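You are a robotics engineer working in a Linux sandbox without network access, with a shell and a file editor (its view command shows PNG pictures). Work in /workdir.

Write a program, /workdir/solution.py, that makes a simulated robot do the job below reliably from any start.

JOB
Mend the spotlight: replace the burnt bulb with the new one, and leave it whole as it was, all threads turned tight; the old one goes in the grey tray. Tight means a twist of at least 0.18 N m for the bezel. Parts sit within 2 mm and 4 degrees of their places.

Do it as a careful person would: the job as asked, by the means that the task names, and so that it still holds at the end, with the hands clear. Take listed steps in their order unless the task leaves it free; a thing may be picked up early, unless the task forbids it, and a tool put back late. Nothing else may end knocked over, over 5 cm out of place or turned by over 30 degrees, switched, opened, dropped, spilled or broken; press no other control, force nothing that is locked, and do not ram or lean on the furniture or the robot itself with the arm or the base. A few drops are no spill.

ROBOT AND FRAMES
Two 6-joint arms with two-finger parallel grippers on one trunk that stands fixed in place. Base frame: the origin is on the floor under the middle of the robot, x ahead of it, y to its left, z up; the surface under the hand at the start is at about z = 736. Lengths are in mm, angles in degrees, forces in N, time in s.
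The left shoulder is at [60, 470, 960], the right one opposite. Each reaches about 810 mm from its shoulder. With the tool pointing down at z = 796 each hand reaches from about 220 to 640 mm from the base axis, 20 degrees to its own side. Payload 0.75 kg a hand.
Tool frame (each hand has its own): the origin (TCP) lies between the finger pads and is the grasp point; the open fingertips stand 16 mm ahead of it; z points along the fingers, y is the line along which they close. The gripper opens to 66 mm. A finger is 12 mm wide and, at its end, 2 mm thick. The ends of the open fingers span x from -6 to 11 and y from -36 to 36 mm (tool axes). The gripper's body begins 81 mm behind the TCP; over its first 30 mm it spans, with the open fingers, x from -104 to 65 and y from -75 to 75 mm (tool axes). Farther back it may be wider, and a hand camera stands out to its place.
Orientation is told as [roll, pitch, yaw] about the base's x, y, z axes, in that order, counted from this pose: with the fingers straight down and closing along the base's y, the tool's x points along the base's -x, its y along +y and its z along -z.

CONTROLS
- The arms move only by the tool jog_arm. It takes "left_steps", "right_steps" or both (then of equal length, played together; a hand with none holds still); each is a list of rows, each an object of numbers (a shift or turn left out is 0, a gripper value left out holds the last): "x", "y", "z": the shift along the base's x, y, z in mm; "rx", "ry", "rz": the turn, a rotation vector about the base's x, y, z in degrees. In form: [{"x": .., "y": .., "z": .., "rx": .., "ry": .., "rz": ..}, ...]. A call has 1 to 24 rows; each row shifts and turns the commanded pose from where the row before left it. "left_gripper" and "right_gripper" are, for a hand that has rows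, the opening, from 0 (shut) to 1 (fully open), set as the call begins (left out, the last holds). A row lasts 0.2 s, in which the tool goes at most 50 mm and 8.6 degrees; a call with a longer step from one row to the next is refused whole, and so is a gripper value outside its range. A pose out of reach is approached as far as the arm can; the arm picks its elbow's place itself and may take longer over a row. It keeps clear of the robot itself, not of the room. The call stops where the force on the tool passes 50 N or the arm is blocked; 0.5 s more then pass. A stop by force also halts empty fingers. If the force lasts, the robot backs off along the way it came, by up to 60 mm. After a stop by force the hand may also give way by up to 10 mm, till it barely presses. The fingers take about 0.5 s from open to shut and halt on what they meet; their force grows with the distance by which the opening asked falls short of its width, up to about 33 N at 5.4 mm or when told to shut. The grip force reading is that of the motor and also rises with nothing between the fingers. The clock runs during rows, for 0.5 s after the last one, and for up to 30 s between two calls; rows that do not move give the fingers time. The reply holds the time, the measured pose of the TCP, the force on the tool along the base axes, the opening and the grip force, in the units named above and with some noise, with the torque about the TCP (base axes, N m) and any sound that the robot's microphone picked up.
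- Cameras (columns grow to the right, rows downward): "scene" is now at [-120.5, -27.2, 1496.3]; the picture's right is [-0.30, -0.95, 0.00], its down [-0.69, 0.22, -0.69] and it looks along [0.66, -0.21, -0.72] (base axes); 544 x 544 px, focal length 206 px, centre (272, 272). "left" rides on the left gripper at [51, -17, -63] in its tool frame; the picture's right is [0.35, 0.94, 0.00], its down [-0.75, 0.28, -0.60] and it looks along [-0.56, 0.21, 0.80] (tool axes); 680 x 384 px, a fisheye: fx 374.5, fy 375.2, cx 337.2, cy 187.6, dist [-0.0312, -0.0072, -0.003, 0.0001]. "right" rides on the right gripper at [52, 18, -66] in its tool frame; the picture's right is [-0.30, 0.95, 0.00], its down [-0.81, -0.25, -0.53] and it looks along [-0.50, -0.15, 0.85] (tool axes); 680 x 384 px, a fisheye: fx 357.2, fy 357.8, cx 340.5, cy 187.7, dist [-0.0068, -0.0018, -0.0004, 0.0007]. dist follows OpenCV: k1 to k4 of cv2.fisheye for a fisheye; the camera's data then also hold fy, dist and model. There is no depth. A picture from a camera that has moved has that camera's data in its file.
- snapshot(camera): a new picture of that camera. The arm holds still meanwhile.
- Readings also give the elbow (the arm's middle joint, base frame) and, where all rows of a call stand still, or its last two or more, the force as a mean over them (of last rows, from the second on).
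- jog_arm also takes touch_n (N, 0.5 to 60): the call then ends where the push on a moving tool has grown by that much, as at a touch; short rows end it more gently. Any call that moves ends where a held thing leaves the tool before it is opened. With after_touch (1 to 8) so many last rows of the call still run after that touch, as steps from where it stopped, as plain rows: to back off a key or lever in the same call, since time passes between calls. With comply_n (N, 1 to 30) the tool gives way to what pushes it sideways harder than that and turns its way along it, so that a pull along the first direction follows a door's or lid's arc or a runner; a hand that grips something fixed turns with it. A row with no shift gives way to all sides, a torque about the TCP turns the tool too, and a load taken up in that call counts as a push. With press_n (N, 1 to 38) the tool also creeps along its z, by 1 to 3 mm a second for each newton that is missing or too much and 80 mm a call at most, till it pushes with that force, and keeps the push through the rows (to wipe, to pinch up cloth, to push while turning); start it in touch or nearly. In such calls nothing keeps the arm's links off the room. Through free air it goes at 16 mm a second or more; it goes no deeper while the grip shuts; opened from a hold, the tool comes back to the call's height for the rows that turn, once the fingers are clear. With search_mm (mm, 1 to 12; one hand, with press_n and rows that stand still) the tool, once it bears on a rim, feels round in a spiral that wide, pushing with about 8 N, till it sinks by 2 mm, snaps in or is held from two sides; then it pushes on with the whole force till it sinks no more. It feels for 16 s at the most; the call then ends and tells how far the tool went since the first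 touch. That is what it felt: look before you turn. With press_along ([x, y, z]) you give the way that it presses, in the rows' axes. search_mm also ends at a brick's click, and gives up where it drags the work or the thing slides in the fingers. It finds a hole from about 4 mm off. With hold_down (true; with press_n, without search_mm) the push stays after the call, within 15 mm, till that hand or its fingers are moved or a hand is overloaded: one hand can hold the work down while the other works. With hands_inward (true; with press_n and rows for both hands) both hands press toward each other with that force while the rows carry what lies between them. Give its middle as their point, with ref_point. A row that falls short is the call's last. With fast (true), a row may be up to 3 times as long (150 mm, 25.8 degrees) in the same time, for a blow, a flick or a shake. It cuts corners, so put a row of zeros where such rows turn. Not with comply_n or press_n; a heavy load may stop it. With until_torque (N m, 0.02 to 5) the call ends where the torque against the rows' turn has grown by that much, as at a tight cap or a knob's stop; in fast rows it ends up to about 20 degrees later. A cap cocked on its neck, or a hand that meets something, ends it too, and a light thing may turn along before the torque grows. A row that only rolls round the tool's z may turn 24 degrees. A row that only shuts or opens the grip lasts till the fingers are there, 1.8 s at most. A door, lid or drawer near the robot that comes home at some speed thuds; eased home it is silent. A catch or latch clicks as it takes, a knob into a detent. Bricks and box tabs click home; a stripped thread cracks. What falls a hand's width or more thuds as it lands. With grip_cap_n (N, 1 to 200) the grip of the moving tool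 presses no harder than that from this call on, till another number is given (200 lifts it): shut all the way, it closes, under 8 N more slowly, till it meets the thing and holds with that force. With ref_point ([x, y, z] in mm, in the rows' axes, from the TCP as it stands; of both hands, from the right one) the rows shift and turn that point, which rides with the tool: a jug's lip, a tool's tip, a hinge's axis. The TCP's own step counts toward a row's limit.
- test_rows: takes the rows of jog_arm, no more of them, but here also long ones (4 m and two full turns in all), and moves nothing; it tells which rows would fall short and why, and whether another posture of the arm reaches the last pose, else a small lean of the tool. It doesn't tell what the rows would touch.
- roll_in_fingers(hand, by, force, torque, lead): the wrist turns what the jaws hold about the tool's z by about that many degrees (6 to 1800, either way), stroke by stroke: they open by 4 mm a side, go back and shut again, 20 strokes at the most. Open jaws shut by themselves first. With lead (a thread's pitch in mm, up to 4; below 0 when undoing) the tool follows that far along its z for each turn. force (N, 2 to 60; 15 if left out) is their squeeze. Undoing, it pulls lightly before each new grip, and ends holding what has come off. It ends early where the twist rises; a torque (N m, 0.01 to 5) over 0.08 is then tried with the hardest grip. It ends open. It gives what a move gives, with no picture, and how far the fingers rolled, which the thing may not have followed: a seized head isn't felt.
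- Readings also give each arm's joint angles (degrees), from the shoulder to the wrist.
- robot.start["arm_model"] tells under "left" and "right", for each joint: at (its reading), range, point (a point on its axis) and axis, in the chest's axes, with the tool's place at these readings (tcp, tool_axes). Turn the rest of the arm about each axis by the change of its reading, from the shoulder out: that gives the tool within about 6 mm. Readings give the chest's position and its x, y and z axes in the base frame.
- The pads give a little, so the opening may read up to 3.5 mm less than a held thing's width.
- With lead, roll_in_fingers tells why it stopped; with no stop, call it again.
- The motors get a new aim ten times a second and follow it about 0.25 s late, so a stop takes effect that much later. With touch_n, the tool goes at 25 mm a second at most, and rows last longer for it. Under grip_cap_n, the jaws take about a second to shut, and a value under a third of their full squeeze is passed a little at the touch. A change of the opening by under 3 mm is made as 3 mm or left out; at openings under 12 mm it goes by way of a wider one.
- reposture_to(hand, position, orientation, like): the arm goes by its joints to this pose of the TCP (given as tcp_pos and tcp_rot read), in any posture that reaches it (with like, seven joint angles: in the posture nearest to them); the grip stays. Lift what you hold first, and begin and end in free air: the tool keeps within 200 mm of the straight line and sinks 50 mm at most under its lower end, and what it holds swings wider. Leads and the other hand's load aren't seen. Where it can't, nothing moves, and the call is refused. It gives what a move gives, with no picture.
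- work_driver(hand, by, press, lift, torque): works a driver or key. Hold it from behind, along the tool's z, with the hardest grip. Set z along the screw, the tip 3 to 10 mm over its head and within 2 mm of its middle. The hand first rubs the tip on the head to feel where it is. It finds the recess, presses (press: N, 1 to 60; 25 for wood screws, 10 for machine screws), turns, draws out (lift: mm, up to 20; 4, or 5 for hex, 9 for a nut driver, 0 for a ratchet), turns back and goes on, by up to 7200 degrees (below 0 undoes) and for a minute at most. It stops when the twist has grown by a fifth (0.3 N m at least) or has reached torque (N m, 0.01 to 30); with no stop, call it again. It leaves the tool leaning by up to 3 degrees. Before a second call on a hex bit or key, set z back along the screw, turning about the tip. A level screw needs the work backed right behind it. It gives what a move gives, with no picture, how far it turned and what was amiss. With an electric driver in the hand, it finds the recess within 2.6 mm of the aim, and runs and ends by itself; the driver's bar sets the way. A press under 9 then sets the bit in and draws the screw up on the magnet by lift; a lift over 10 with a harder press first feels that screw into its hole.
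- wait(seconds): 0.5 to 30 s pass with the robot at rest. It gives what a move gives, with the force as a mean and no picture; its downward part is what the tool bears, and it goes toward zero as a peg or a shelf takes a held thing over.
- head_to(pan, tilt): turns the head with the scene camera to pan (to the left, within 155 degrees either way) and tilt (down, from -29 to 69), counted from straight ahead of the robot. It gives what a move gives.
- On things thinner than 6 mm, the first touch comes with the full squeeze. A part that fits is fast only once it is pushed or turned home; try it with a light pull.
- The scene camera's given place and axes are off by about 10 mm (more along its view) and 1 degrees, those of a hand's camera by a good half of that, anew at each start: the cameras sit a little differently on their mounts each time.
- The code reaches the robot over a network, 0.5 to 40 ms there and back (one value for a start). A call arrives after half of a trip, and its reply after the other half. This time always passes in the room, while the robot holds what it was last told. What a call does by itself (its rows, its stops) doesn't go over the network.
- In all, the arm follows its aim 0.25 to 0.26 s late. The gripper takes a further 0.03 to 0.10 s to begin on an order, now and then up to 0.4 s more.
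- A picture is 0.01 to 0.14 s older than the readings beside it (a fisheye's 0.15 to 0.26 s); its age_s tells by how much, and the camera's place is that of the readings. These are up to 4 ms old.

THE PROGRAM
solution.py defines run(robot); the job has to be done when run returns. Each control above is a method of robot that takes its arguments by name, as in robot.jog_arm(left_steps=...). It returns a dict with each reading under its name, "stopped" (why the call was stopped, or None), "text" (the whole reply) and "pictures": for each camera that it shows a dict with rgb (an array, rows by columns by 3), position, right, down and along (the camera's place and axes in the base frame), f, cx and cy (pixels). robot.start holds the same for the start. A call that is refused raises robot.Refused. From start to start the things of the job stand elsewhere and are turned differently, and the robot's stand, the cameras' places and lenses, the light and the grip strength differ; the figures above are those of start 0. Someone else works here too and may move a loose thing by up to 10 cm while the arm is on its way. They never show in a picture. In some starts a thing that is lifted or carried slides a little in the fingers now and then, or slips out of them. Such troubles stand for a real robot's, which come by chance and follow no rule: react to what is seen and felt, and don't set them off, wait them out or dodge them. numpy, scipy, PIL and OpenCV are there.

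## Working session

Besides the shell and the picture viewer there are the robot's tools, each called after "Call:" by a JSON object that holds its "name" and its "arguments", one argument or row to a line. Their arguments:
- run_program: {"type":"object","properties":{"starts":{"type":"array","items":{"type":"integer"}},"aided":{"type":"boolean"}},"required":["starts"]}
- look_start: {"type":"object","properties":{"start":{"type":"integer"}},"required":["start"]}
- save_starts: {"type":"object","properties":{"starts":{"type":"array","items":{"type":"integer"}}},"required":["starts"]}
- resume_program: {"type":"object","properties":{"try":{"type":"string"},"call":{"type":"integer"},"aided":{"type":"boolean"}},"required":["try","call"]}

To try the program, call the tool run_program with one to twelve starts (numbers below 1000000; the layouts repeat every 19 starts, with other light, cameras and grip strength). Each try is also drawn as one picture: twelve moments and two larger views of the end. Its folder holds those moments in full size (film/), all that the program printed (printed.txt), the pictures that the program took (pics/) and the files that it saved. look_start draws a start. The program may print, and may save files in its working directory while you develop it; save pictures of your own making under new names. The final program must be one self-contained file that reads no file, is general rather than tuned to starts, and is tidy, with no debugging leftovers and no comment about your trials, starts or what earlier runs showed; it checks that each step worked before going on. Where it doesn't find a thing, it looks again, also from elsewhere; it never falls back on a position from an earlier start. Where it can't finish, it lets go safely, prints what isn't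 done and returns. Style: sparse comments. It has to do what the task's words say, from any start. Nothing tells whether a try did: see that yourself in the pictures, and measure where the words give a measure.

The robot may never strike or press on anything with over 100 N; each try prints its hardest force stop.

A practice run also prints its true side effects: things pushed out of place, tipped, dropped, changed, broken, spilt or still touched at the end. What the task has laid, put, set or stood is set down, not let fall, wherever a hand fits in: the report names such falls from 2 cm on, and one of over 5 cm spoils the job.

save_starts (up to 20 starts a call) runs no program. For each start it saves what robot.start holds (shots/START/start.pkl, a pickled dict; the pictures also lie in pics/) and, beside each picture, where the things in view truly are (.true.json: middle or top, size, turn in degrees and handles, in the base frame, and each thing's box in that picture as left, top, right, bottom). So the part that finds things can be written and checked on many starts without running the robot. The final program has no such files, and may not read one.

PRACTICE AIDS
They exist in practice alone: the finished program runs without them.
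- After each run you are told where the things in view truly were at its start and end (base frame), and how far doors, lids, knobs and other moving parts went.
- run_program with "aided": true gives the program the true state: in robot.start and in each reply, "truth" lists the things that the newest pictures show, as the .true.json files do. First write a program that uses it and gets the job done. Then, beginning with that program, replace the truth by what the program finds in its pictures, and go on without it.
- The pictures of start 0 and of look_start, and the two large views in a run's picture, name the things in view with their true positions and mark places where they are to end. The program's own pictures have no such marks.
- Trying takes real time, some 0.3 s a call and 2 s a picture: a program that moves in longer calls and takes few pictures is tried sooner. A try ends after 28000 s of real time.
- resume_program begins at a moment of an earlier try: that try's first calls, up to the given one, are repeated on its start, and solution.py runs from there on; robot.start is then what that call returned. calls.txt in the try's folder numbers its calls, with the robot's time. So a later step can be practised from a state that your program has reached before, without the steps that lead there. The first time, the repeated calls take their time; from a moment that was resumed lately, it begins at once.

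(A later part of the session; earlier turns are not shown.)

```bash
cd /workdir/dev && cat src/40_bench.py src/99_dev.py mk.sh calls.py off.py ed.py; ls /workdir/runs | tail -8; ls /workdir/runs/019_start0
```

```text
def hues(picture, low, high, saturation):
    hue, strength, value = cv2.split(cv2.cvtColor(picture.soft / 255, cv2.COLOR_RGB2HSV))
    return (hue > low) & (hue < high) & (strength > saturation) & (value > 0.2)


def orange(picture):
    return hues(picture, 10, 38, 0.64)


def gold(picture):
    return hues(picture, 40, 72, 0.42) & dark(picture, 0.85)


def dark(picture, share=0.45):
    value = picture.soft.max(2)
    return value < share * np.percentile(value, 75)


def busy(picture):
    level = np.log(picture.soft + 25)
    return np.hypot(cv2.Sobel(level, -1, 1, 0), cv2.Sobel(level, -1, 0, 1)).max(2) > 0.2


def tones(picture):
    """Greenness, warmth and brightness of each pixel on a log scale."""
    return np.log(cv2.GaussianBlur(picture.soft, (0, 0), 1.2) + 10) @ np.float32([[-0.5, 1, 0], [1, 0, 1], [-0.5, -1, 0]])


def best_views(pictures, solid, count=5):
    skin = solid.skin()[::7]
    worth = {p: p.shows(skin).mean() ** 3 / norm(p.place - solid.middle) for p in pictures if p.shows(skin).mean() > 0.4}
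    return sorted(worth, key=worth.get, reverse=True)[:count]


def votes(tint, pictures, places, radius):
    """How much of a ball at each place shows this tint, over the pictures that show it."""
    total, count = 0.0, 0.0
    for picture in pictures:
        seen = picture.shows(places)
        if seen.any():
            blur = 0.5 * radius * picture.focal[0] / np.median(norm(places[seen] - picture.place))
            total = total + seen * sample(cv2.GaussianBlur(np.float32(tint(picture)), (0, 0), blur), picture.project(places))
        count = count + seen
    return total / (count + 0.7)


def spot_lamp(picture):
    """The lamp's rough place in a scene picture: orange on a dark body on the green table."""
    places = np.array([480, 0, TABLE_ABOUT]) + lattice((220, 400, 0), 4)
    share = lambda tint, around: np.mean([votes(tint, [picture], places + step, 10) for step in around], 0) * 1.7
    green = lambda p: hues(p, 65, 215, 0.05) & ~dark(p, 0.65)
    scores = share(orange, [[-25, 0, 55], [-25, 0, 80], [-10, 18, 70], [-10, -18, 70]])
    scores *= np.minimum(share(dark, [[0, 38, 33]]), share(dark, [[0, -38, 33]])) + 0.1
    scores *= share(green, np.vstack([r * heading(np.arange(80, 281, 20)) for r in (100, 140)])) ** 2
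    dbg("spot", scores[peaks(scores, places, 2, 50)])
    return places[scores.argmax()] if scores.max() > 0.04 else None


def back_plane(points, lamp):
    """A point and the normal of the leaflet that leans behind the lamp."""
    points = points[(points[:, 2] > lamp[2] + 20) & (points[:, 0] > lamp[0] + 40) & (norm(points - lamp) < 400)]
    if len(points) < 20:
        raise Trouble("the room behind the lamp was not made out")
    a, b, c = np.random.default_rng(0).choice(points, (3, 500))
    normals = unit(np.cross(b - a, c - a))
    close = (np.abs(points @ normals.T - np.sum(a * normals, 1)) < 4) & (np.abs(normals[:, 0]) > 0.6)
    points = points[close[:, close.sum(0).argmax()]]
    normal = np.linalg.svd(points - points.mean(0), full_matrices=False)[2][2]
    return points.mean(0), -np.sign(normal[0]) * normal


class Bench:
    """The table round the lamp: where it is bare, and what stands about on it."""

    CELL = 3.0

    def __init__(self, pictures, points, lamp):
        self.height = lamp[2]
        self.back, self.normal = back_plane(points, lamp)
        ring, self.colour = lamp + np.vstack([r * heading(np.arange(70, 291, 5)) for r in (90, 110, 130, 150)]), {}
        for arm in {p.arm for p in pictures}:
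            seen = np.vstack([sample(tones(p), p.project(ring))[p.shows(ring)] for p in pictures if p.arm is arm])
            self.colour[arm] = np.median(seen[seen[:, 2] <= max(GLARE, np.percentile(seen[:, 2], 40))], 0)
        self.cells = lamp + self.CELL * np.mgrid[-110:111, -170:171, :1][..., 0].transpose(1, 2, 0)
        shown = np.array([p.shows(self.cells) for p in pictures])
        plain = np.sum(shown & [sample(np.float32(self.plain(p)), p.project(self.cells)) > 0.5 for p in pictures], 0)
        bare = (plain >= 0.7 + 0.25 * shown.sum(0)) & ((self.cells - self.back) @ self.normal > 3)
        patches = ndimage.label(ndimage.binary_opening(bare, iterations=2))[0]
        specks = ndimage.label((patches == 0) | ~np.isin(patches, patches[norm(self.cells - lamp) < 110]))[0]
        self.bare = (specks == 0) | (np.bincount(specks.ravel())[specks] < 6)
        hull = cv2.convexHull(np.argwhere(self.bare)[:, ::-1].astype(np.int32))
        self.top = cv2.fillConvexPoly(np.zeros(self.bare.shape, np.uint8), hull, 1) > 0
        self.margin = self.CELL * ndimage.distance_transform_edt(self.bare)
        self.clutter = np.zeros((0, 3))

    def plain(self, picture):
        tone = tones(picture)
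        green, warm, bright = cv2.split(tone - self.colour[picture.arm])
        return ((np.abs(green) < 0.07) | (tone[..., 2] > GLARE)) & (np.abs(warm) < 0.14) & (bright > -0.6) & ~busy(picture)

    def grey(self, picture):
        tone = tones(picture)
        green, warm, bright = cv2.split(tone - self.colour[picture.arm])
        return (green < -0.04) & (np.abs(warm) < 0.15) & (bright > -0.8) & (tone[..., 2] < GLARE)

    def note_clutter(self, known):
        """Takes all that is neither bare table nor a known solid for an obstacle."""
        taken = ~self.bare & np.all([solid.distance(self.cells + 10 * UP) > 25 for solid in known], 0)
        border = self.cells[taken & ~ndimage.binary_erosion(taken, border_value=1)][::2]
        tops = self.cells[::5, ::5] + np.where(taken[::5, ::5, None], 40, -5) * UP
        side = unit(np.cross(self.normal, UP))
        leaflet = self.back + lattice((450, 220, 0), 12) @ [side, np.cross(side, self.normal), self.normal]
        self.clutter = np.vstack([border + 10 * UP, border + 25 * UP, border + 40 * UP, *tops, leaflet[leaflet[:, 2] > self.height]])


import pickle, traceback, time, builtins
np.set_printoptions(precision=1, suppress=True, linewidth=200)
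OUT = []
class Tap:
    def __init__(s, robot):
        s._r = robot; s.start = robot.start; s.Refused = robot.Refused; s.log = []; s.truth = {}; s.shift = np.zeros(3); s.job = None; s.fits = []; s.events = []
        s.note('start', {}, robot.start)
    def note(s, name, kw, rep):
        for t in rep.get('truth') or []: s.truth[t['name']] = {**t, 'call': len(s.log)}
        s.log.append((name, kw, {**rep, 'pictures': {c: {k: v for k, v in p.items() if k != 'rgb'} for c, p in rep['pictures'].items()}}))
        ex = [l for l in rep['text'].split('\n') if not l.startswith(('left_', 'right_', 't:', 'chest', 'head', 'taken')) and 'joints allow' not in l and 'mean' not in l]
        if ex: OUT.append('  [%d %s] %s' % (len(s.log) - 1, name, ex))
    def __getattr__(s, name):
        f = getattr(s._r, name)
        def g(**kw):
            rep = f(**kw); s.note(name, kw, rep); return rep
        return g
TAP = None
def dbg(*a):
    OUT.append(' '.join(['#%d' % (len(TAP.log) - 1)] + [str(round(float(x), 2) if isinstance(x, (float, np.floating)) else x) for x in a]))
def print(*a):
    dbg('PRINT', *a); builtins.print('#%d' % (len(TAP.log) - 1), *a)
def true_middle(t, solid):
    extra = {BULB: 1.4}.get(solid.shape, 0) * solid.scale[2]
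    return np.array(t['centre']) + TAP.shift - extra * solid.axis
def frame(job):
    TAP.job = job
    if 'bezel' in TAP.truth: TAP.shift = job.bezel.solid.middle - TAP.truth['bezel']['centre']
def lamp_error(s):
    t = TAP.truth.get('lamp body'); return t and (s.foot - t['centre'] - TAP.shift)[:2]
def seen(tag, thing, f):
    t = TAP.truth.get({'tray': 'scrap tray'}.get(thing.name, thing.name)); TAP.fits.append((len(TAP.log) - 1, tag, thing.name, f.foot, f.scale, f.frame, f.match))
    dbg(tag, thing.name, f.foot, 'd', f.foot - thing.solid.foot, 'tilt %.1f m %.2f' % (f.tilt, f.match), *(('err', f.middle - true_middle(t, f), 'tt', t['tilt'], '' if t['call'] == len(TAP.log) - 1 else 'old') if t else ()))
def st(a, tag, p=None, R=None):
    at, ax = a.pose()
    dbg(tag, at if p is None else at - p, '' if R is None else turn_of(ax @ R.T), 'w', a.width, 'Tz', a.torque[2])
_run = run
def run(robot):
    global TAP
    TAP = Tap(robot); t0 = time.process_time(); t1 = time.time()
    try: _run(TAP)
    except Exception: OUT.append(traceback.format_exc()); builtins.print(traceback.format_exc()[-500:])
    finally:
        builtins.print('cpu', round(time.process_time() - t0), 'real', round(time.time() - t1), [l for l in OUT if 'END' in l])
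        open('dbg.txt', 'w').write('\n'.join(OUT) + '\n'); pickle.dump(TAP.log, open('log.pkl', 'wb'))
        if TAP.job: pickle.dump(dict(arms={a.side: (a.offset, a.mount, a.origin) for a in TAP.job.arms}, fits=TAP.fits, shift=TAP.shift, fixed=[(s.foot, s.scale, s.frame) for s in TAP.job.fixed + [TAP.job.neck]]), open('state.pkl', 'wb'))
#!/bin/bash
cd /workdir/dev; cat src/[0-8]*.py "$@" src/99_dev.py > /workdir/solution.py; python3 -m py_compile /workdir/solution.py
import sys,pickle,numpy as np
np.set_printoptions(precision=1, suppress=True, linewidth=200)
log=pickle.load(open(f'/workdir/runs/{sys.argv[1]}/log.pkl','rb'))
for i in range(int(sys.argv[2]),min(len(log),int(sys.argv[3])+1)):
    n,kw,r=log[i]; h='left' if 'left_steps' in kw or kw.get('camera')=='left' or kw.get('hand')=='left' else 'right'; S=kw.get(h+'_steps',[])
    print(i,n[:4],h[0],len(S),np.array([sum(s[k] for s in S) for k in('x','y','z','rz')]) if S else '',round(66*kw[h+'_gripper']) if h+'_gripper' in kw else '','|',*[r.get(h+'_'+k,'') for k in('tcp_pos','tcp_rot','width','ft_force')],r.get(h+'_ft_torque',[''])[-1],r['stopped'] or '',[(t['name'],t['centre'],t['tilt']) for t in r.get('truth') or [] if t['name'] in sys.argv[4:]] or '')
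import sys,glob,pickle,time
sys.path.insert(0,'/workdir/dev')
for _f in sorted(glob.glob('/workdir/dev/src/[0-8]*.py')): exec(compile(open(_f).read(),_f,'exec'))
from logs import loadlog
from mont import mont
np.set_printoptions(precision=2, suppress=True, linewidth=200)
def dbg(*a): print(*[round(float(x),2) if isinstance(x,(float,np.floating)) else x for x in a])
def tru(*a): pass
class Stub:
    def __init__(s,start): s.start=start
def pictures_of(run,h):
    log=loadlog(run); arm=Arm(Stub(log[0][2]),h); P=[]; T={}
    for i,(n,kw,r) in enumerate(log):
        for t in r.get('truth') or []: T[t['name']]=t
        if h+'_tcp_pos' in r: arm.read(r)
        if n=='snapshot' and kw['camera']==h:
            p=Picture(r['pictures'][h],arm); p.truth=dict(T); p.call=i; p.file=r['pictures'][h]['file']; P.append(p)
    return arm,P,T
def overlay(p,solids,zoom=None,size=420,pad=1.25,others=(),gamma=1):
    if not isinstance(solids,(list,tuple)): solids=[solids]
    U=[p.project(s.edges(p,[o for o in list(solids)+list(others) if o is not s and isinstance(o,Solid)])[0]) for s in solids]
    A=np.vstack(U)
    if len(A)<3: A=np.array([[150,0],[530,380.]])
    c=(A.min(0)+A.max(0))/2; z=zoom or size/(np.ptp(A,axis=0).max()*pad)
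    M=np.array([[-z,0,size/2+z*c[0]],[0,-z,size/2+z*c[1]]])
    im=cv2.warpAffine(p.rgb[...,::-1],M,(size,size),flags=cv2.INTER_CUBIC); im=(255*(im/255.)**gamma).astype(np.uint8)
    for u,col in zip(U,[(255,0,0),(255,0,255),(0,0,255),(0,200,0)]*3):
        for x in u@M[:,:2].T+M[:,2]: cv2.circle(im,tuple(np.round(x*8).astype(int)),8,col,-1,cv2.LINE_AA,3)
    cv2.putText(im,str(getattr(p,'call','')),(3,14),0,.45,(0,255,255))
    return im
def near(P,c,n): return sorted([p for p in P if p.shows(np.array([c]),25)[0]],key=lambda p:norm(p.place-c))[:n]
def calibrated(run,h):
    arm,P,T=pictures_of(run,h); arm.offset,arm.mount,X=pickle.load(open(f'/workdir/dev/cal_{run}_{h}.pkl','rb'))
    for p in P: p.locate()
    return arm,P,T
def load(run,n=11):
    import os
    log=pickle.load(open(f'/workdir/runs/{run}/log.pkl','rb')); h=[kw['camera'] for nm,kw,r in log if nm=='snapshot' and kw['camera']!='scene'][0]
    f=f'/workdir/dev/cal_{run}_{h}.pkl'
    if not os.path.exists(f):
        arm,P,T=pictures_of(run,h); X=calibrate(arm,P[:n]); pickle.dump((arm.offset,arm.mount,X),open(f,'wb'))
    return calibrated(run,h)
def crop(p,c,half,size=400,gamma=1):
    u=p.project(c); z=size/2/(half*p.focal[0]/norm(c-p.place)); up=unit(p.project(c+UP)-u); Rm=np.array([[-up[1],up[0]],[-up[0],-up[1]]])*z
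    im=cv2.warpAffine(p.rgb[...,::-1],np.c_[Rm,size/2-Rm@u],(size,size),flags=cv2.INTER_CUBIC); im=(255*(im/255.)**gamma).astype(np.uint8)
    cv2.putText(im,str(p.call),(3,14),0,.45,(255,0,0)); return im
def runof(s): return ('016' if s<10 else '017')+f'_start{s}'
def foot_of(t): return np.r_[t['centre'][:2],t['foot_top_z'][0]]
def survey_of(s,h):
    arm,P,T=calibrated(runof(s),h); X=pickle.load(open(f'/workdir/dev/cal_{runof(s)}_{h}.pkl','rb'))[2]; f,k=pickle.load(open(f'/workdir/dev/bez_{s}_{h}.pkl','rb'))
    return arm,P,T,X,Solid(BEZEL,f,k)
def pmap(f,items):
    import multiprocessing as mp
    cv2.setNumThreads(1)
    with mp.Pool(2) as pool: return pool.map(f,items,1)
def both(s):
    A=[survey_of(s,h) for h in ('left','right')]
    if A[0][4].foot[1]<0: A=A[::-1]
    (a,P,T,X,b),(a2,P2,_,X2,b2)=A; a2.origin=b.foot-b2.foot
    for p in P2: p.locate()
    return [a,a2],P+P2,T,np.vstack([X,X2+a2.origin]),b,b.foot-foot_of(T['bezel'])
def edit(f,*pairs):
    s=open('/workdir/dev/src/'+f).read()
    for a,b in zip(pairs[::2],pairs[1::2]):
        if isinstance(a,tuple):
            i=s.index(a[0]); j=s.index(a[1],i) if a[1] else len(s); s=s[:i]+b+s[j:]
        else:
            assert s.count(a)==1,(s.count(a),a); s=s.replace(a,b)
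    open('/workdir/dev/src/'+f,'w').write(s)
017_start16
017_start17
017_start18
018_start0
018_start13
019_start0
019_start13
019_start4
calls.txt
dbg.txt
film
film.png
log.pkl
pics
printed.txt
solution.py
state.pkl
```

```bash
cd /workdir/dev && cut -c1-220 ../runs/019_start0/dbg.txt | head -120; python3 calls.py 019_start0 140 158 bezel "lamp body" | cut -c1-260
```

```text
#7 spot [0.5 0. ]
#42 fingers [ 4.2 -1.8  7.2  0.1  0.1  0. ] 0.81 0.25
#42 calib [-0.  -0.1  0.  -1.7  0.1  0.1  4.5 -2.2  7.1  0.2 -0.2 -0.2] sd [0.1 0.1 0.  0.  0.2 0.1 0.3 0.2] 2454 2116.0 0.3
#42 bezel left [482.4  95.9 779.9] [1.1 1.1 1.1] 0.83
#77 fingers [-2.4  0.1 -1.3 -0.  -0.1 -0. ] 0.85 0.3
#77 calib [ 0.  -0.  -0.3 -0.7 -2.6  2.6 -1.8  0.4 -2.5 -0.4 -0.4  0.1] sd [0.1 0.1 0.  0.1 0.2 0.1 0.3 0.2] 2032 1750.0 0.29
#77 bezel right [491.9  90.2 777.9] [1.1 1.1 1.1] 0.83
#77 search scrap tray [511.3 -58.4 738.6] d [  28.3 -154.    -0.2] tilt 0.0 m 0.70 err [-0.1 -0.3 -0.3] tt 0 old
#77 search new bulb [375.6  56.6 738.7] d [-106.8  -39.3  -42.3] tilt 0.0 m 0.76 err [ 0.2 -0.3 -0.6] tt 0 
#81 confirm bezel [482.8  95.6 779.7] d [ 0.3 -0.3 -0.3] tilt 0.0 m 0.83 err [ 0.3 -0.3 -0.3] tt 0 
#85 confirm bezel [482.7  95.8 779.6] d [-0.   0.2 -0.1] tilt 0.0 m 0.85 err [ 0.3 -0.1 -0.3] tt 0 
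#87 gripped [-0.3  0.6 -0.1] [ 0.1 -0.3  0.1] w 57.5 Tz -0.01
#89 undone [482.5  96.2 842.6]  w 57.5 Tz -0.07
#94 confirm bezel [482.9  95.5 780.8] d [ 0.2 -0.3  1.2] tilt 0.0 m 0.82 err [ 0.5 -0.4 -0.1] tt 0 
#98 gripped [ 0.3  0.1 -0.1] [0.2 0.1 0.4] w 57.5 Tz 0.03
#100 undone [483.3  95.7 843.6]  w 57.5 Tz 0.0
#105 confirm bezel [483.5  95.2 781.5] d [ 0.6 -0.3  0.6] tilt 0.0 m 0.83 err [ 0.1 -0.7 -0.4] tt 0 
#107 gripped [-0.4  0.1 -2.6] [-0.  -0.2 -0.2] w 57.9 Tz 0.0
#109 undone [483.   96.6 842. ]  w 57.9 Tz -0.07
#114 confirm bezel [482.6  95.5 782.6] d [-0.8  0.3  1.1] tilt 0.0 m 0.82 err [ 0.2 -0.4 -0.3] tt 0 
#116 gripped [ 1.   0.2 -1.8] [-0.   0.   0.1] w 57.2 Tz 0.04
#118 undone [482.8  96.  843.3]  w 57.2 Tz -0.08
#123 confirm bezel [483.   95.8 783.6] d [0.3 0.3 1. ] tilt 0.0 m 0.82 err [ 0.6 -0.2 -0.3] tt 0 
#125 gripped [ 0.   0.  -3.2] [ 0.  -0.1 -0. ] w 58.0 Tz 0.02
#127 undone [482.7  96.5 843.2]  w 58.0 Tz -0.04
#132 confirm bezel [482.9  95.6 784.8] d [-0.  -0.1  1.2] tilt 0.0 m 0.82 err [ 0.5 -0.3 -0.1] tt 0 
#135 gripped [-0.1 -0.3  1.3] [-0. -0.  0.] w 56.9 Tz 0.04
#137 undone [483.4  96.1 848.6]  w 56.9 Tz -0.1
#142 confirm bezel [483.1  95.4 785.7] d [ 0.2 -0.2  0.9] tilt 0.0 m 0.83 err [ 0.7 -0.5 -0.2] tt 0 
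#146 gripped [ 0.2 -0.4 -0.5] [-0.1 -0.2  0. ] w 58.0 Tz -0.03
#148 undone [484.2  96.8 848.3]  w 58.0 Tz -0.09
#153 confirm bezel [483.6  95.4 786.7] d [ 0.4 -0.   1. ] tilt 0.0 m 0.83 err [ 0.2 -0.5 -0.2] tt 0 
#155 gripped [0.1 0.1 2.2] [ 0.1 -0.  -0.1] w 57.1 Tz 0.03
  [157 jog_arm] ['stopped in row 17 (left hand): the held thing left the tool; the commanded pose is now the measured one']
Traceback (most recent call last):
  File "solution.py", line 1316, in run
    try: _run(TAP)
         ~~~~^^^^^
  File "solution.py", line 1264, in run
    job.unscrew()
    ~~~~~~~~~~~^^
  File "solution.py", line 1203, in unscrew
    arm.follow(stroke[1::2], free=False)
    ~~~~~~~~~~^^^^^^^^^^^^^^^^^^^^^^^^^^
  File "solution.py", line 200, in follow
    self.play(aims + [aim] * rest, **options)
    ~~~~~~~~~^^^^^^^^^^^^^^^^^^^^^^^^^^^^^^^^
  File "solution.py", line 177, in play
    raise Stopped(f"the {self.side} arm stopped: {reply['stopped']}")
<run_path>.Stopped: the left arm stopped: stopped in row 17 (left hand): the held thing left the tool; the commanded pose is now the measured one

140 jog_ l 24 [  -2.8    0.4  -13.6 -168.2]  | [478.9, 91.3, 842.8] [-0.1, -1.5, -126.2] 66.0 [5.0, -3.3, 1.9] 0.05  [('bezel', [479.0, 91.0, 817.0], 0), ('lamp body', [479.0, 91.0, 766.0], 0)]
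141 jog_ l 1 [0. 0. 0. 0.]  | [478.9, 91.3, 842.8] [-0.1, -1.5, -126.2] 66.0 [4.9, -3.6, 1.9] 0.07  [('bezel', [479.0, 91.0, 817.0], 0), ('lamp body', [479.0, 91.0, 766.0], 0)]
142 snap l 0   |       [('bezel', [479.0, 91.0, 817.0], 0), ('lamp body', [479.0, 91.0, 766.0], 0)]
143 jog_ l 3 [ 0.7 -0.6  4.3  0. ]  | [477.8, 92.2, 844.5] [-0.6, -1.5, -126.5] 66.0 [-14.6, 12.0, -1.6] 0.0  [('bezel', [479.0, 91.0, 817.0], 0), ('lamp body', [479.0, 91.0, 766.0], 0)]
144 jog_ l 3 [ 0.9 -0.8  1.7  0.5]  | [479.1, 91.1, 844.8] [-0.1, -1.5, -126.3] 66.0 [-2.9, 2.4, -0.7] 0.0  [('bezel', [479.0, 91.0, 817.0], 0), ('lamp body', [479.0, 91.0, 766.0], 0)]
145 jog_ l 1 [ 1.5 -0.3  8.1 -0.1]  | [479.6, 90.6, 845.8] [0.1, -1.6, -126.3] 66.0 [18.8, -16.5, -0.2] -0.05  [('bezel', [479.0, 91.0, 817.0], 0), ('lamp body', [479.0, 91.0, 766.0], 0)]
146 jog_ l 3 [0. 0. 0. 0.] 0 | [479.4, 90.6, 845.8] [0.0, -1.6, -126.3] 58.0 [1.3, -1.0, 1.0] -0.03  [('bezel', [480.0, 90.0, 818.0], 0), ('lamp body', [480.0, 91.0, 766.0], 0)]
147 jog_ l 24 [ 0.5  0.6 -7.7 92.2]  | [480.4, 90.9, 848.6] [-1.7, 0.3, -34.7] 58.0 [-4.8, 4.8, 0.2] -0.05  [('bezel', [480.0, 91.0, 820.0], 1), ('lamp body', [479.0, 91.0, 769.0], 1)]
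148 jog_ l 20 [ 0.8 -0.7 17.4 75.9]  | [480.3, 92.4, 847.1] [-0.1, 1.8, 41.6] 58.0 [19.5, -17.6, -2.3] -0.09  [('bezel', [480.0, 91.0, 819.0], 1), ('lamp body', [480.0, 91.0, 767.0], 1)]
149 jog_ l 1 [-0.1  1.5 -7.4 -0.4]  | [480.1, 92.5, 847.1] [-0.1, 2.1, 41.5] 58.0 [-6.8, 4.0, -4.5] 0.02  [('bezel', [480.0, 91.0, 819.0], 1), ('lamp body', [480.0, 91.0, 767.0], 1)]
150 jog_ l 3 [0. 0. 0. 0.] 66 | [479.9, 92.1, 850.3] [0.0, 2.1, 41.5] 66.0 [-12.2, 10.9, -3.8] 0.04  [('bezel', [480.0, 91.0, 818.0], 0), ('lamp body', [480.0, 91.0, 766.0], 0)]
151 jog_ l 24 [  -3.8   -0.1  -13.3 -168.1]  | [480.1, 90.7, 848.7] [-0.1, -1.6, -126.3] 66.0 [7.9, -6.8, 4.0] 0.04  [('bezel', [480.0, 91.0, 818.0], 0), ('lamp body', [480.0, 91.0, 766.0], 0)]
152 jog_ l 1 [0. 0. 0. 0.]  | [480.1, 90.7, 848.7] [-0.1, -1.6, -126.3] 66.0 [8.7, -7.2, 3.7] 0.02  [('bezel', [480.0, 91.0, 818.0], 0), ('lamp body', [480.0, 91.0, 766.0], 0)]
153 snap l 0   |       [('bezel', [480.0, 91.0, 818.0], 0), ('lamp body', [480.0, 91.0, 766.0], 0)]
154 jog_ l 1 [ 3.3 -1.4 14.1  0.4]  | [479.6, 91.2, 849.2] [-0.3, -1.6, -126.5] 66.0 [-11.2, 9.3, -5.2] 0.01  [('bezel', [480.0, 91.0, 818.0], 0), ('lamp body', [480.0, 91.0, 766.0], 0)]
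155 jog_ l 3 [0. 0. 0. 0.] 0 | [479.8, 91.1, 849.5] [-0.2, -1.6, -126.5] 57.1 [14.7, -13.2, 0.5] 0.03  [('bezel', [480.0, 91.0, 818.0], 0), ('lamp body', [480.0, 91.0, 766.0], 0)]
156 jog_ l 24 [ 0.1  1.3 -7.4 92. ]  | [481.6, 89.1, 853.2] [-2.0, -0.1, -34.7] 57.1 [3.6, -2.9, 3.3] -0.04  [('bezel', [482.0, 88.0, 822.0], 0), ('lamp body', [480.0, 91.0, 766.0], 0)]
157 jog_ l 20 [ 0.4 -0.4 16.4 75.9]  | [474.9, 85.2, 858.4] [-1.2, 2.2, 29.6] 0.0 [-11.1, 9.4, -1.3] 0.06 stopped in row 17 (left hand): the held thing left the tool; the commanded pose is now the measured one [('bezel', [500.0, 96.0, 823.0], 20), ('lamp body'
```

View /workdir/runs/019_start0/film.png

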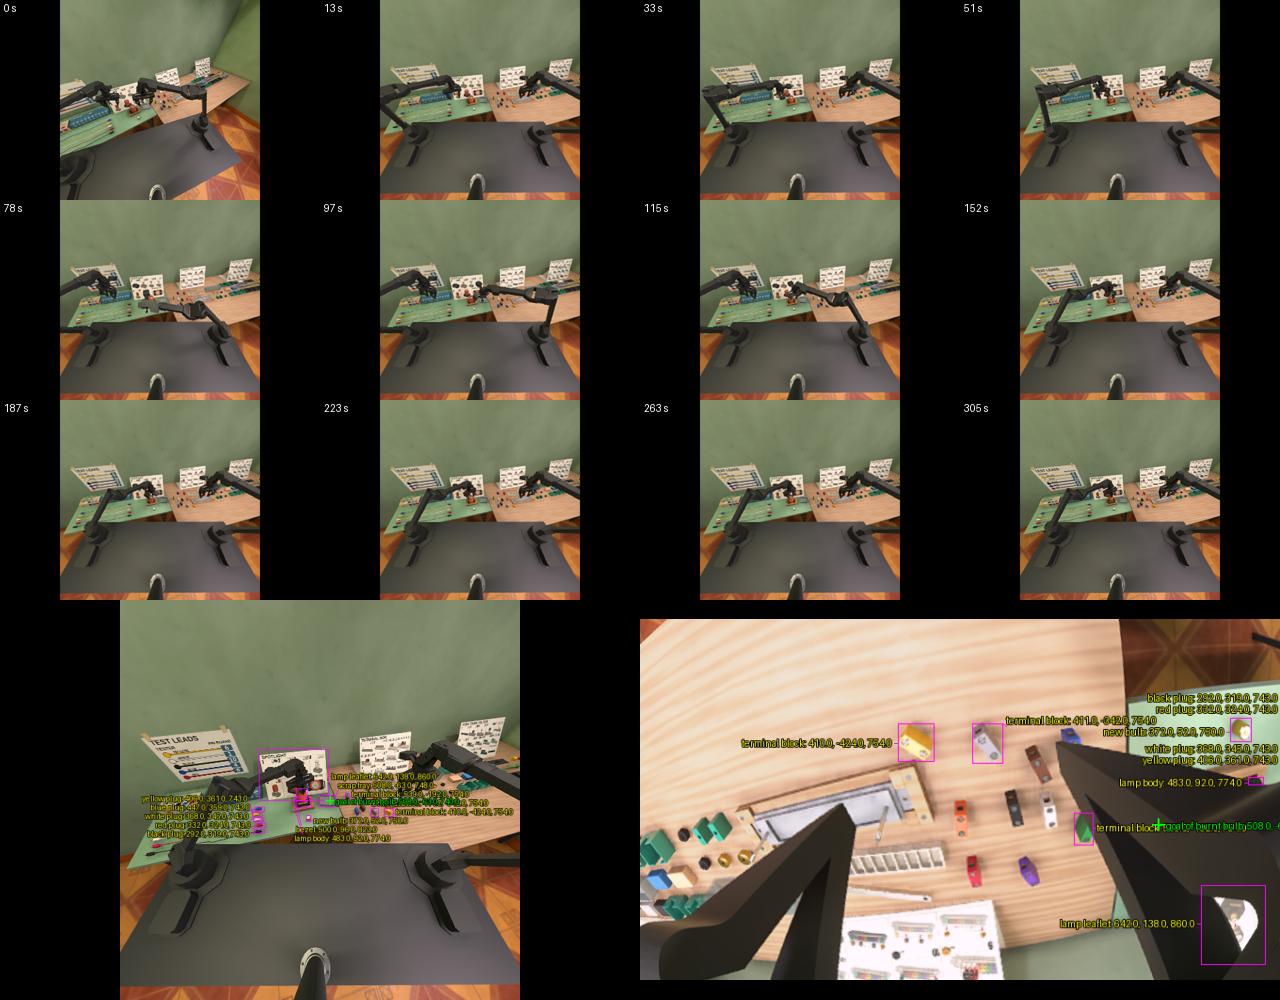

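```bash
cd /workdir/dev && python3 calls.py 019_start0 84 139 bezel "lamp body" | grep -v snap | sed "s/'lamp body', //; s/'bezel', //" | cut -c1-200; python3 calls.py 019_start0 157 157 bezel "lamp body" | cut -c200-400
```

```text
84 jog_ l 1 [0. 0. 0. 0.]  | [478.2, 91.5, 840.1] [-0.2, -1.6, -126.2] 66.0 [4.1, -3.7, 5.6] -0.03  [([479.0, 91.0, 811.0], 0), ([479.0, 91.0, 766.0], 0)]
86 jog_ l 1 [ 3.3 -0.4 13.  -0. ]  | [478.6, 91.9, 840.1] [-0.2, -1.5, -126.2] 66.0 [12.0, -10.4, 0.9] 0.01  [([479.0, 91.0, 811.0], 0), ([479.0, 91.0, 766.0], 0)]
87 jog_ l 3 [0. 0. 0. 0.] 0 | [478.5, 92.0, 840.0] [0.0, -1.4, -126.2] 57.5 [4.3, -3.8, 0.8] -0.01  [([479.0, 91.0, 811.0], 0), ([479.0, 91.0, 766.0], 0)]
88 jog_ l 24 [-0.4  1.7 -9.2 92.4]  | [479.2, 91.1, 840.5] [-1.6, 0.1, -34.2] 57.5 [14.6, -12.3, 9.1] -0.04  [([479.0, 90.0, 812.0], 0), ([479.0, 91.0, 766.0], 0)]
89 jog_ l 20 [ 1.9 -1.7 18.1 75.9]  | [478.6, 91.8, 841.4] [-0.7, 1.6, 41.7] 57.5 [17.5, -14.0, -2.1] -0.07  [([479.0, 91.0, 812.0], 0), ([479.0, 91.0, 766.0], 0)]
90 jog_ l 1 [-1.1  0.3 -7.7 -0.5]  | [478.6, 91.9, 841.4] [-0.7, 1.6, 41.9] 57.5 [4.3, -3.9, 1.5] -0.01  [([479.0, 91.0, 812.0], 0), ([479.0, 91.0, 766.0], 0)]
91 jog_ l 3 [0. 0. 0. 0.] 66 | [478.7, 92.4, 841.9] [-0.6, 1.4, 41.9] 66.0 [-10.6, 10.1, -2.0] -0.01  [([479.0, 91.0, 812.0], 0), ([479.0, 91.0, 766.0], 0)]
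92 jog_ l 24 [  -2.1    1.1  -14.  -168.3]  | [479.3, 93.1, 836.4] [-0.5, -1.2, -126.4] 66.0 [-8.0, 7.2, 1.7] 0.03  [([479.0, 91.0, 812.0], 0), ([479.0, 91.0, 766.0], 0)]
93 jog_ l 1 [0. 0. 0. 0.]  | [479.1, 93.2, 836.4] [-0.5, -1.2, -126.4] 66.0 [-7.4, 6.1, 1.9] 0.03  [([479.0, 91.0, 812.0], 0), ([479.0, 91.0, 766.0], 0)]
95 jog_ l 3 [ 0.5 -3.   7.6  0.1]  | [477.6, 91.6, 838.9] [-0.7, -1.7, -126.4] 66.0 [2.7, -1.8, 2.2] -0.06  [([479.0, 91.0, 812.0], 0), ([479.0, 91.0, 766.0], 0)]
96 jog_ l 3 [1.6 0.3 1.5 0.5]  | [479.0, 91.2, 841.2] [-0.5, -1.5, -126.0] 66.0 [-8.7, 8.6, 1.0] -0.01  [([479.0, 91.0, 812.0], 0), ([479.0, 91.0, 766.0], 0)]
97 jog_ l 1 [0.6 0.  6.6 0.1]  | [479.2, 91.1, 841.3] [-0.4, -1.5, -126.0] 66.0 [14.2, -12.9, 0.1] 0.02  [([479.0, 91.0, 812.0], 0), ([479.0, 91.0, 766.0], 0)]
98 jog_ l 3 [0. 0. 0. 0.] 0 | [479.3, 91.1, 841.3] [-0.4, -1.5, -125.9] 57.5 [12.1, -11.1, 0.0] 0.03  [([480.0, 90.0, 812.0], 0), ([480.0, 91.0, 766.0], 0)]
99 jog_ l 24 [ 0.3  1.1 -8.2 92.3]  | [480.0, 91.0, 841.9] [-1.8, 0.6, -34.2] 57.5 [7.3, -8.0, 8.0] -0.07  [([480.0, 90.0, 813.0], 0), ([480.0, 91.0, 766.0], 0)]
100 jog_ l 20 [ 1.2 -1.1 16.6 75.9]  | [479.4, 91.3, 842.4] [-0.4, 1.8, 42.2] 57.5 [13.4, -11.6, -2.8] 0.0  [([480.0, 91.0, 813.0], 0), ([480.0, 91.0, 766.0], 0)]
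101 jog_ l 1 [-1.1  0.1 -7.3 -0.2]  | [479.4, 91.3, 842.4] [-0.4, 1.8, 42.2] 57.5 [2.6, -2.6, 0.3] -0.01  [([480.0, 91.0, 813.0], 0), ([480.0, 91.0, 766.0], 0)]
102 jog_ l 3 [0. 0. 0. 0.] 66 | [479.4, 91.3, 842.4] [-0.4, 1.8, 42.2] 66.0 [4.5, -3.8, 0.2] -0.03  [([480.0, 91.0, 813.0], 0), ([480.0, 91.0, 766.0], 0)]
103 jog_ l 24 [  -3.2    1.2  -13.8 -168.7]  | [479.2, 90.9, 840.1] [-0.2, -1.6, -126.5] 66.0 [0.0, 0.8, 3.0] 0.0  [([480.0, 91.0, 813.0], 0), ([480.0, 91.0, 766.0], 0)]
104 jog_ l 1 [0. 0. 0. 0.]  | [479.2, 90.9, 840.1] [-0.2, -1.6, -126.5] 66.0 [0.5, -1.9, 2.1] 0.0  [([480.0, 91.0, 813.0], 0), ([480.0, 91.0, 766.0], 0)]
106 jog_ l 1 [ 3.  -1.6 11.7  0.1]  | [479.4, 90.7, 840.1] [-0.1, -1.6, -126.5] 66.0 [13.5, -11.6, 0.2] -0.03  [([480.0, 91.0, 813.0], 0), ([480.0, 91.0, 766.0], 0)]
107 jog_ l 3 [0. 0. 0. 0.] 0 | [479.2, 90.9, 839.5] [-0.1, -1.6, -126.5] 57.9 [13.2, -12.6, 1.1] 0.0  [([480.0, 91.0, 813.0], 0), ([480.0, 91.0, 766.0], 0)]
108 jog_ l 24 [ 0.   1.1 -8.8 92.2]  | [479.7, 91.3, 840.0] [-1.9, 0.2, -34.9] 57.9 [-22.2, 18.5, 0.5] -0.02  [([479.0, 91.0, 814.0], 0), ([479.0, 91.0, 766.0], 0)]
109 jog_ l 20 [ 1.1 -0.9 16.4 75.9]  | [479.1, 92.2, 840.8] [-0.6, 1.8, 41.4] 57.9 [21.2, -18.0, 1.4] -0.07  [([479.0, 91.0, 814.0], 0), ([479.0, 91.0, 766.0], 0)]
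110 jog_ l 1 [-1.2  1.1 -7.  -0.4]  | [479.0, 92.2, 840.8] [-0.7, 1.8, 41.6] 57.9 [20.5, -19.4, 2.7] 0.03  [([479.0, 91.0, 814.0], 0), ([479.0, 91.0, 766.0], 0)]
111 jog_ l 3 [0. 0. 0. 0.] 66 | [478.7, 92.5, 839.6] [-0.7, 1.8, 41.6] 66.0 [15.2, -12.9, 0.5] -0.04  [([479.0, 91.0, 814.0], 0), ([479.0, 91.0, 766.0], 0)]
112 jog_ l 24 [  -2.5    0.1  -11.4 -167.9]  | [479.6, 91.2, 841.5] [-0.2, -1.7, -126.1] 66.0 [5.9, -5.5, 4.9] 0.02  [([479.0, 91.0, 814.0], 0), ([479.0, 91.0, 766.0], 0)]
113 jog_ l 1 [0. 0. 0. 0.]  | [479.5, 91.3, 841.4] [-0.3, -1.7, -126.1] 66.0 [6.4, -5.4, 5.0] 0.03  [([479.0, 91.0, 814.0], 0), ([479.0, 91.0, 766.0], 0)]
115 jog_ l 1 [ 2.8 -1.  12.2  0.5]  | [479.7, 91.2, 841.4] [-0.2, -1.7, -126.2] 66.0 [1.7, -2.1, -1.5] 0.0  [([479.0, 91.0, 814.0], 0), ([479.0, 91.0, 766.0], 0)]
116 jog_ l 3 [0. 0. 0. 0.] 0 | [479.7, 91.3, 841.4] [-0.2, -1.7, -126.2] 57.2 [13.7, -11.2, 0.8] 0.04  [([480.0, 90.0, 814.0], 0), ([480.0, 91.0, 766.0], 0)]
117 jog_ l 24 [ 0.2  1.2 -8.3 92.1]  | [480.0, 91.3, 842.0] [-2.0, 0.4, -34.2] 57.2 [-1.1, 1.1, 3.7] -0.07  [([480.0, 91.0, 815.0], 1), ([480.0, 91.0, 766.0], 1)]
118 jog_ l 20 [ 1.1 -1.  16.7 75.9]  | [478.9, 91.6, 842.1] [-0.3, 2.0, 41.6] 57.2 [15.3, -13.1, -1.7] -0.08  [([479.0, 91.0, 815.0], 0), ([479.0, 91.0, 766.0], 0)]
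119 jog_ l 1 [-1.9  0.1 -7.7 -0.5]  | [478.7, 91.7, 842.1] [-0.4, 2.0, 41.6] 57.2 [-0.2, 0.3, -0.4] 0.05  [([479.0, 91.0, 815.0], 0), ([479.0, 91.0, 766.0], 0)]
120 jog_ l 3 [0. 0. 0. 0.] 66 | [478.7, 91.7, 842.1] [-0.4, 2.0, 41.6] 66.0 [12.0, -10.7, 1.0] -0.02  [([479.0, 91.0, 815.0], 0), ([479.0, 91.0, 766.0], 0)]
121 jog_ l 24 [  -3.1    0.9  -11.5 -168.1]  | [479.1, 91.4, 841.4] [-0.2, -1.6, -126.3] 66.0 [6.8, -6.0, 3.1] 0.01  [([479.0, 91.0, 815.0], 0), ([479.0, 91.0, 766.0], 0)]
122 jog_ l 1 [0. 0. 0. 0.]  | [479.1, 91.4, 841.3] [-0.2, -1.6, -126.3] 66.0 [7.8, -6.7, 3.7] 0.02  [([479.0, 91.0, 815.0], 0), ([479.0, 91.0, 766.0], 0)]
124 jog_ l 1 [ 3.2 -1.1 11.   0.3]  | [479.3, 91.2, 841.3] [-0.1, -1.6, -126.3] 66.0 [14.7, -13.7, 1.2] 0.01  [([479.0, 91.0, 815.0], 0), ([479.0, 91.0, 766.0], 0)]
125 jog_ l 3 [0. 0. 0. 0.] 0 | [479.1, 91.4, 841.0] [-0.1, -1.6, -126.3] 58.0 [-9.4, 6.8, 0.5] 0.02  [([480.0, 91.0, 815.0], 0), ([480.0, 91.0, 766.0], 0)]
126 jog_ l 24 [ 0.1  1.1 -8.6 92.2]  | [479.6, 91.1, 841.7] [-1.9, 0.3, -34.3] 58.0 [7.4, -6.7, 6.0] -0.07  [([479.0, 91.0, 816.0], 0), ([479.0, 91.0, 766.0], 0)]
127 jog_ l 20 [ 1.  -0.9 16.5 75.9]  | [478.9, 92.1, 842.0] [-0.6, 1.8, 41.9] 58.0 [2.0, -3.0, -4.7] -0.04  [([479.0, 91.0, 816.0], 0), ([479.0, 91.0, 766.0], 0)]
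128 jog_ l 1 [-1.3  0.5 -7.3 -0. ]  | [478.9, 92.1, 842.0] [-0.6, 1.8, 41.9] 58.0 [14.5, -13.3, 1.9] -0.02  [([479.0, 91.0, 816.0], 0), ([479.0, 91.0, 766.0], 0)]
129 jog_ l 3 [0. 0. 0. 0.] 66 | [479.2, 91.8, 842.0] [-0.7, 1.8, 41.9] 66.0 [15.5, -12.3, 0.0] -0.01  [([479.0, 91.0, 816.0], 0), ([479.0, 91.0, 766.0], 0)]
130 jog_ l 24 [  -2.8    0.7  -10.2 -168.4]  | [478.3, 92.7, 841.8] [-0.4, -1.5, -126.0] 66.0 [-2.7, 2.7, 2.1] 0.04  [([479.0, 91.0, 816.0], 0), ([479.0, 91.0, 766.0], 0)]
131 jog_ l 1 [0. 0. 0. 0.]  | [478.3, 92.7, 841.8] [-0.4, -1.5, -126.0] 66.0 [-1.8, 2.5, 2.5] 0.06  [([479.0, 91.0, 816.0], 0), ([479.0, 91.0, 766.0], 0)]
133 jog_ l 3 [ 1.4 -2.3  5.  -0.1]  | [479.1, 91.2, 845.6] [-0.2, -1.5, -126.3] 66.0 [-20.1, 19.6, -1.2] 0.04  [([479.0, 91.0, 816.0], 0), ([479.0, 91.0, 766.0], 0)]
134 jog_ l 1 [ 2.   0.  10.3  0.3]  | [479.0, 90.8, 846.4] [-0.1, -1.7, -126.3] 66.0 [-13.8, 11.1, -3.9] 0.01  [([479.0, 91.0, 816.0], 0), ([479.0, 91.0, 766.0], 0)]
135 jog_ l 3 [0. 0. 0. 0.] 0 | [478.9, 90.9, 846.7] [-0.2, -1.7, -126.3] 56.9 [-17.3, 14.2, 0.4] 0.04  [([479.0, 91.0, 816.0], 0), ([479.0, 91.0, 766.0], 0)]
136 jog_ l 24 [-0.5  1.2 -8.3 92.3]  | [479.6, 91.3, 846.9] [-1.9, 0.3, -34.4] 56.9 [-15.0, 14.1, 1.0] -0.09  [([479.0, 91.0, 817.0], 0), ([479.0, 91.0, 766.0], 0)]
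137 jog_ l 20 [ 1.7 -1.6 18.8 75.9]  | [479.5, 91.7, 847.4] [-0.3, 1.9, 41.7] 56.9 [23.3, -19.2, -1.5] -0.1  [([479.0, 91.0, 817.0], 0), ([479.0, 91.0, 766.0], 0)]
138 jog_ l 1 [-0.8  0.9 -8.7 -0.4]  | [479.4, 91.8, 847.4] [-0.3, 1.9, 41.7] 56.9 [-8.3, 6.3, -3.0] 0.02  [([479.0, 91.0, 817.0], 0), ([479.0, 91.0, 766.0], 0)]
139 jog_ l 3 [0. 0. 0. 0.] 66 | [479.4, 91.8, 847.4] [-0.3, 1.9, 41.7] 66.0 [-6.4, 5.7, -4.4] -0.01  [([479.0, 91.0, 817.0], 0), ([479.0, 91.0, 766.0], 0)]
asured one [('bezel', [500.0, 96.0, 823.0], 20), ('lamp body', [483.0, 92.0, 774.0], 20)]
```

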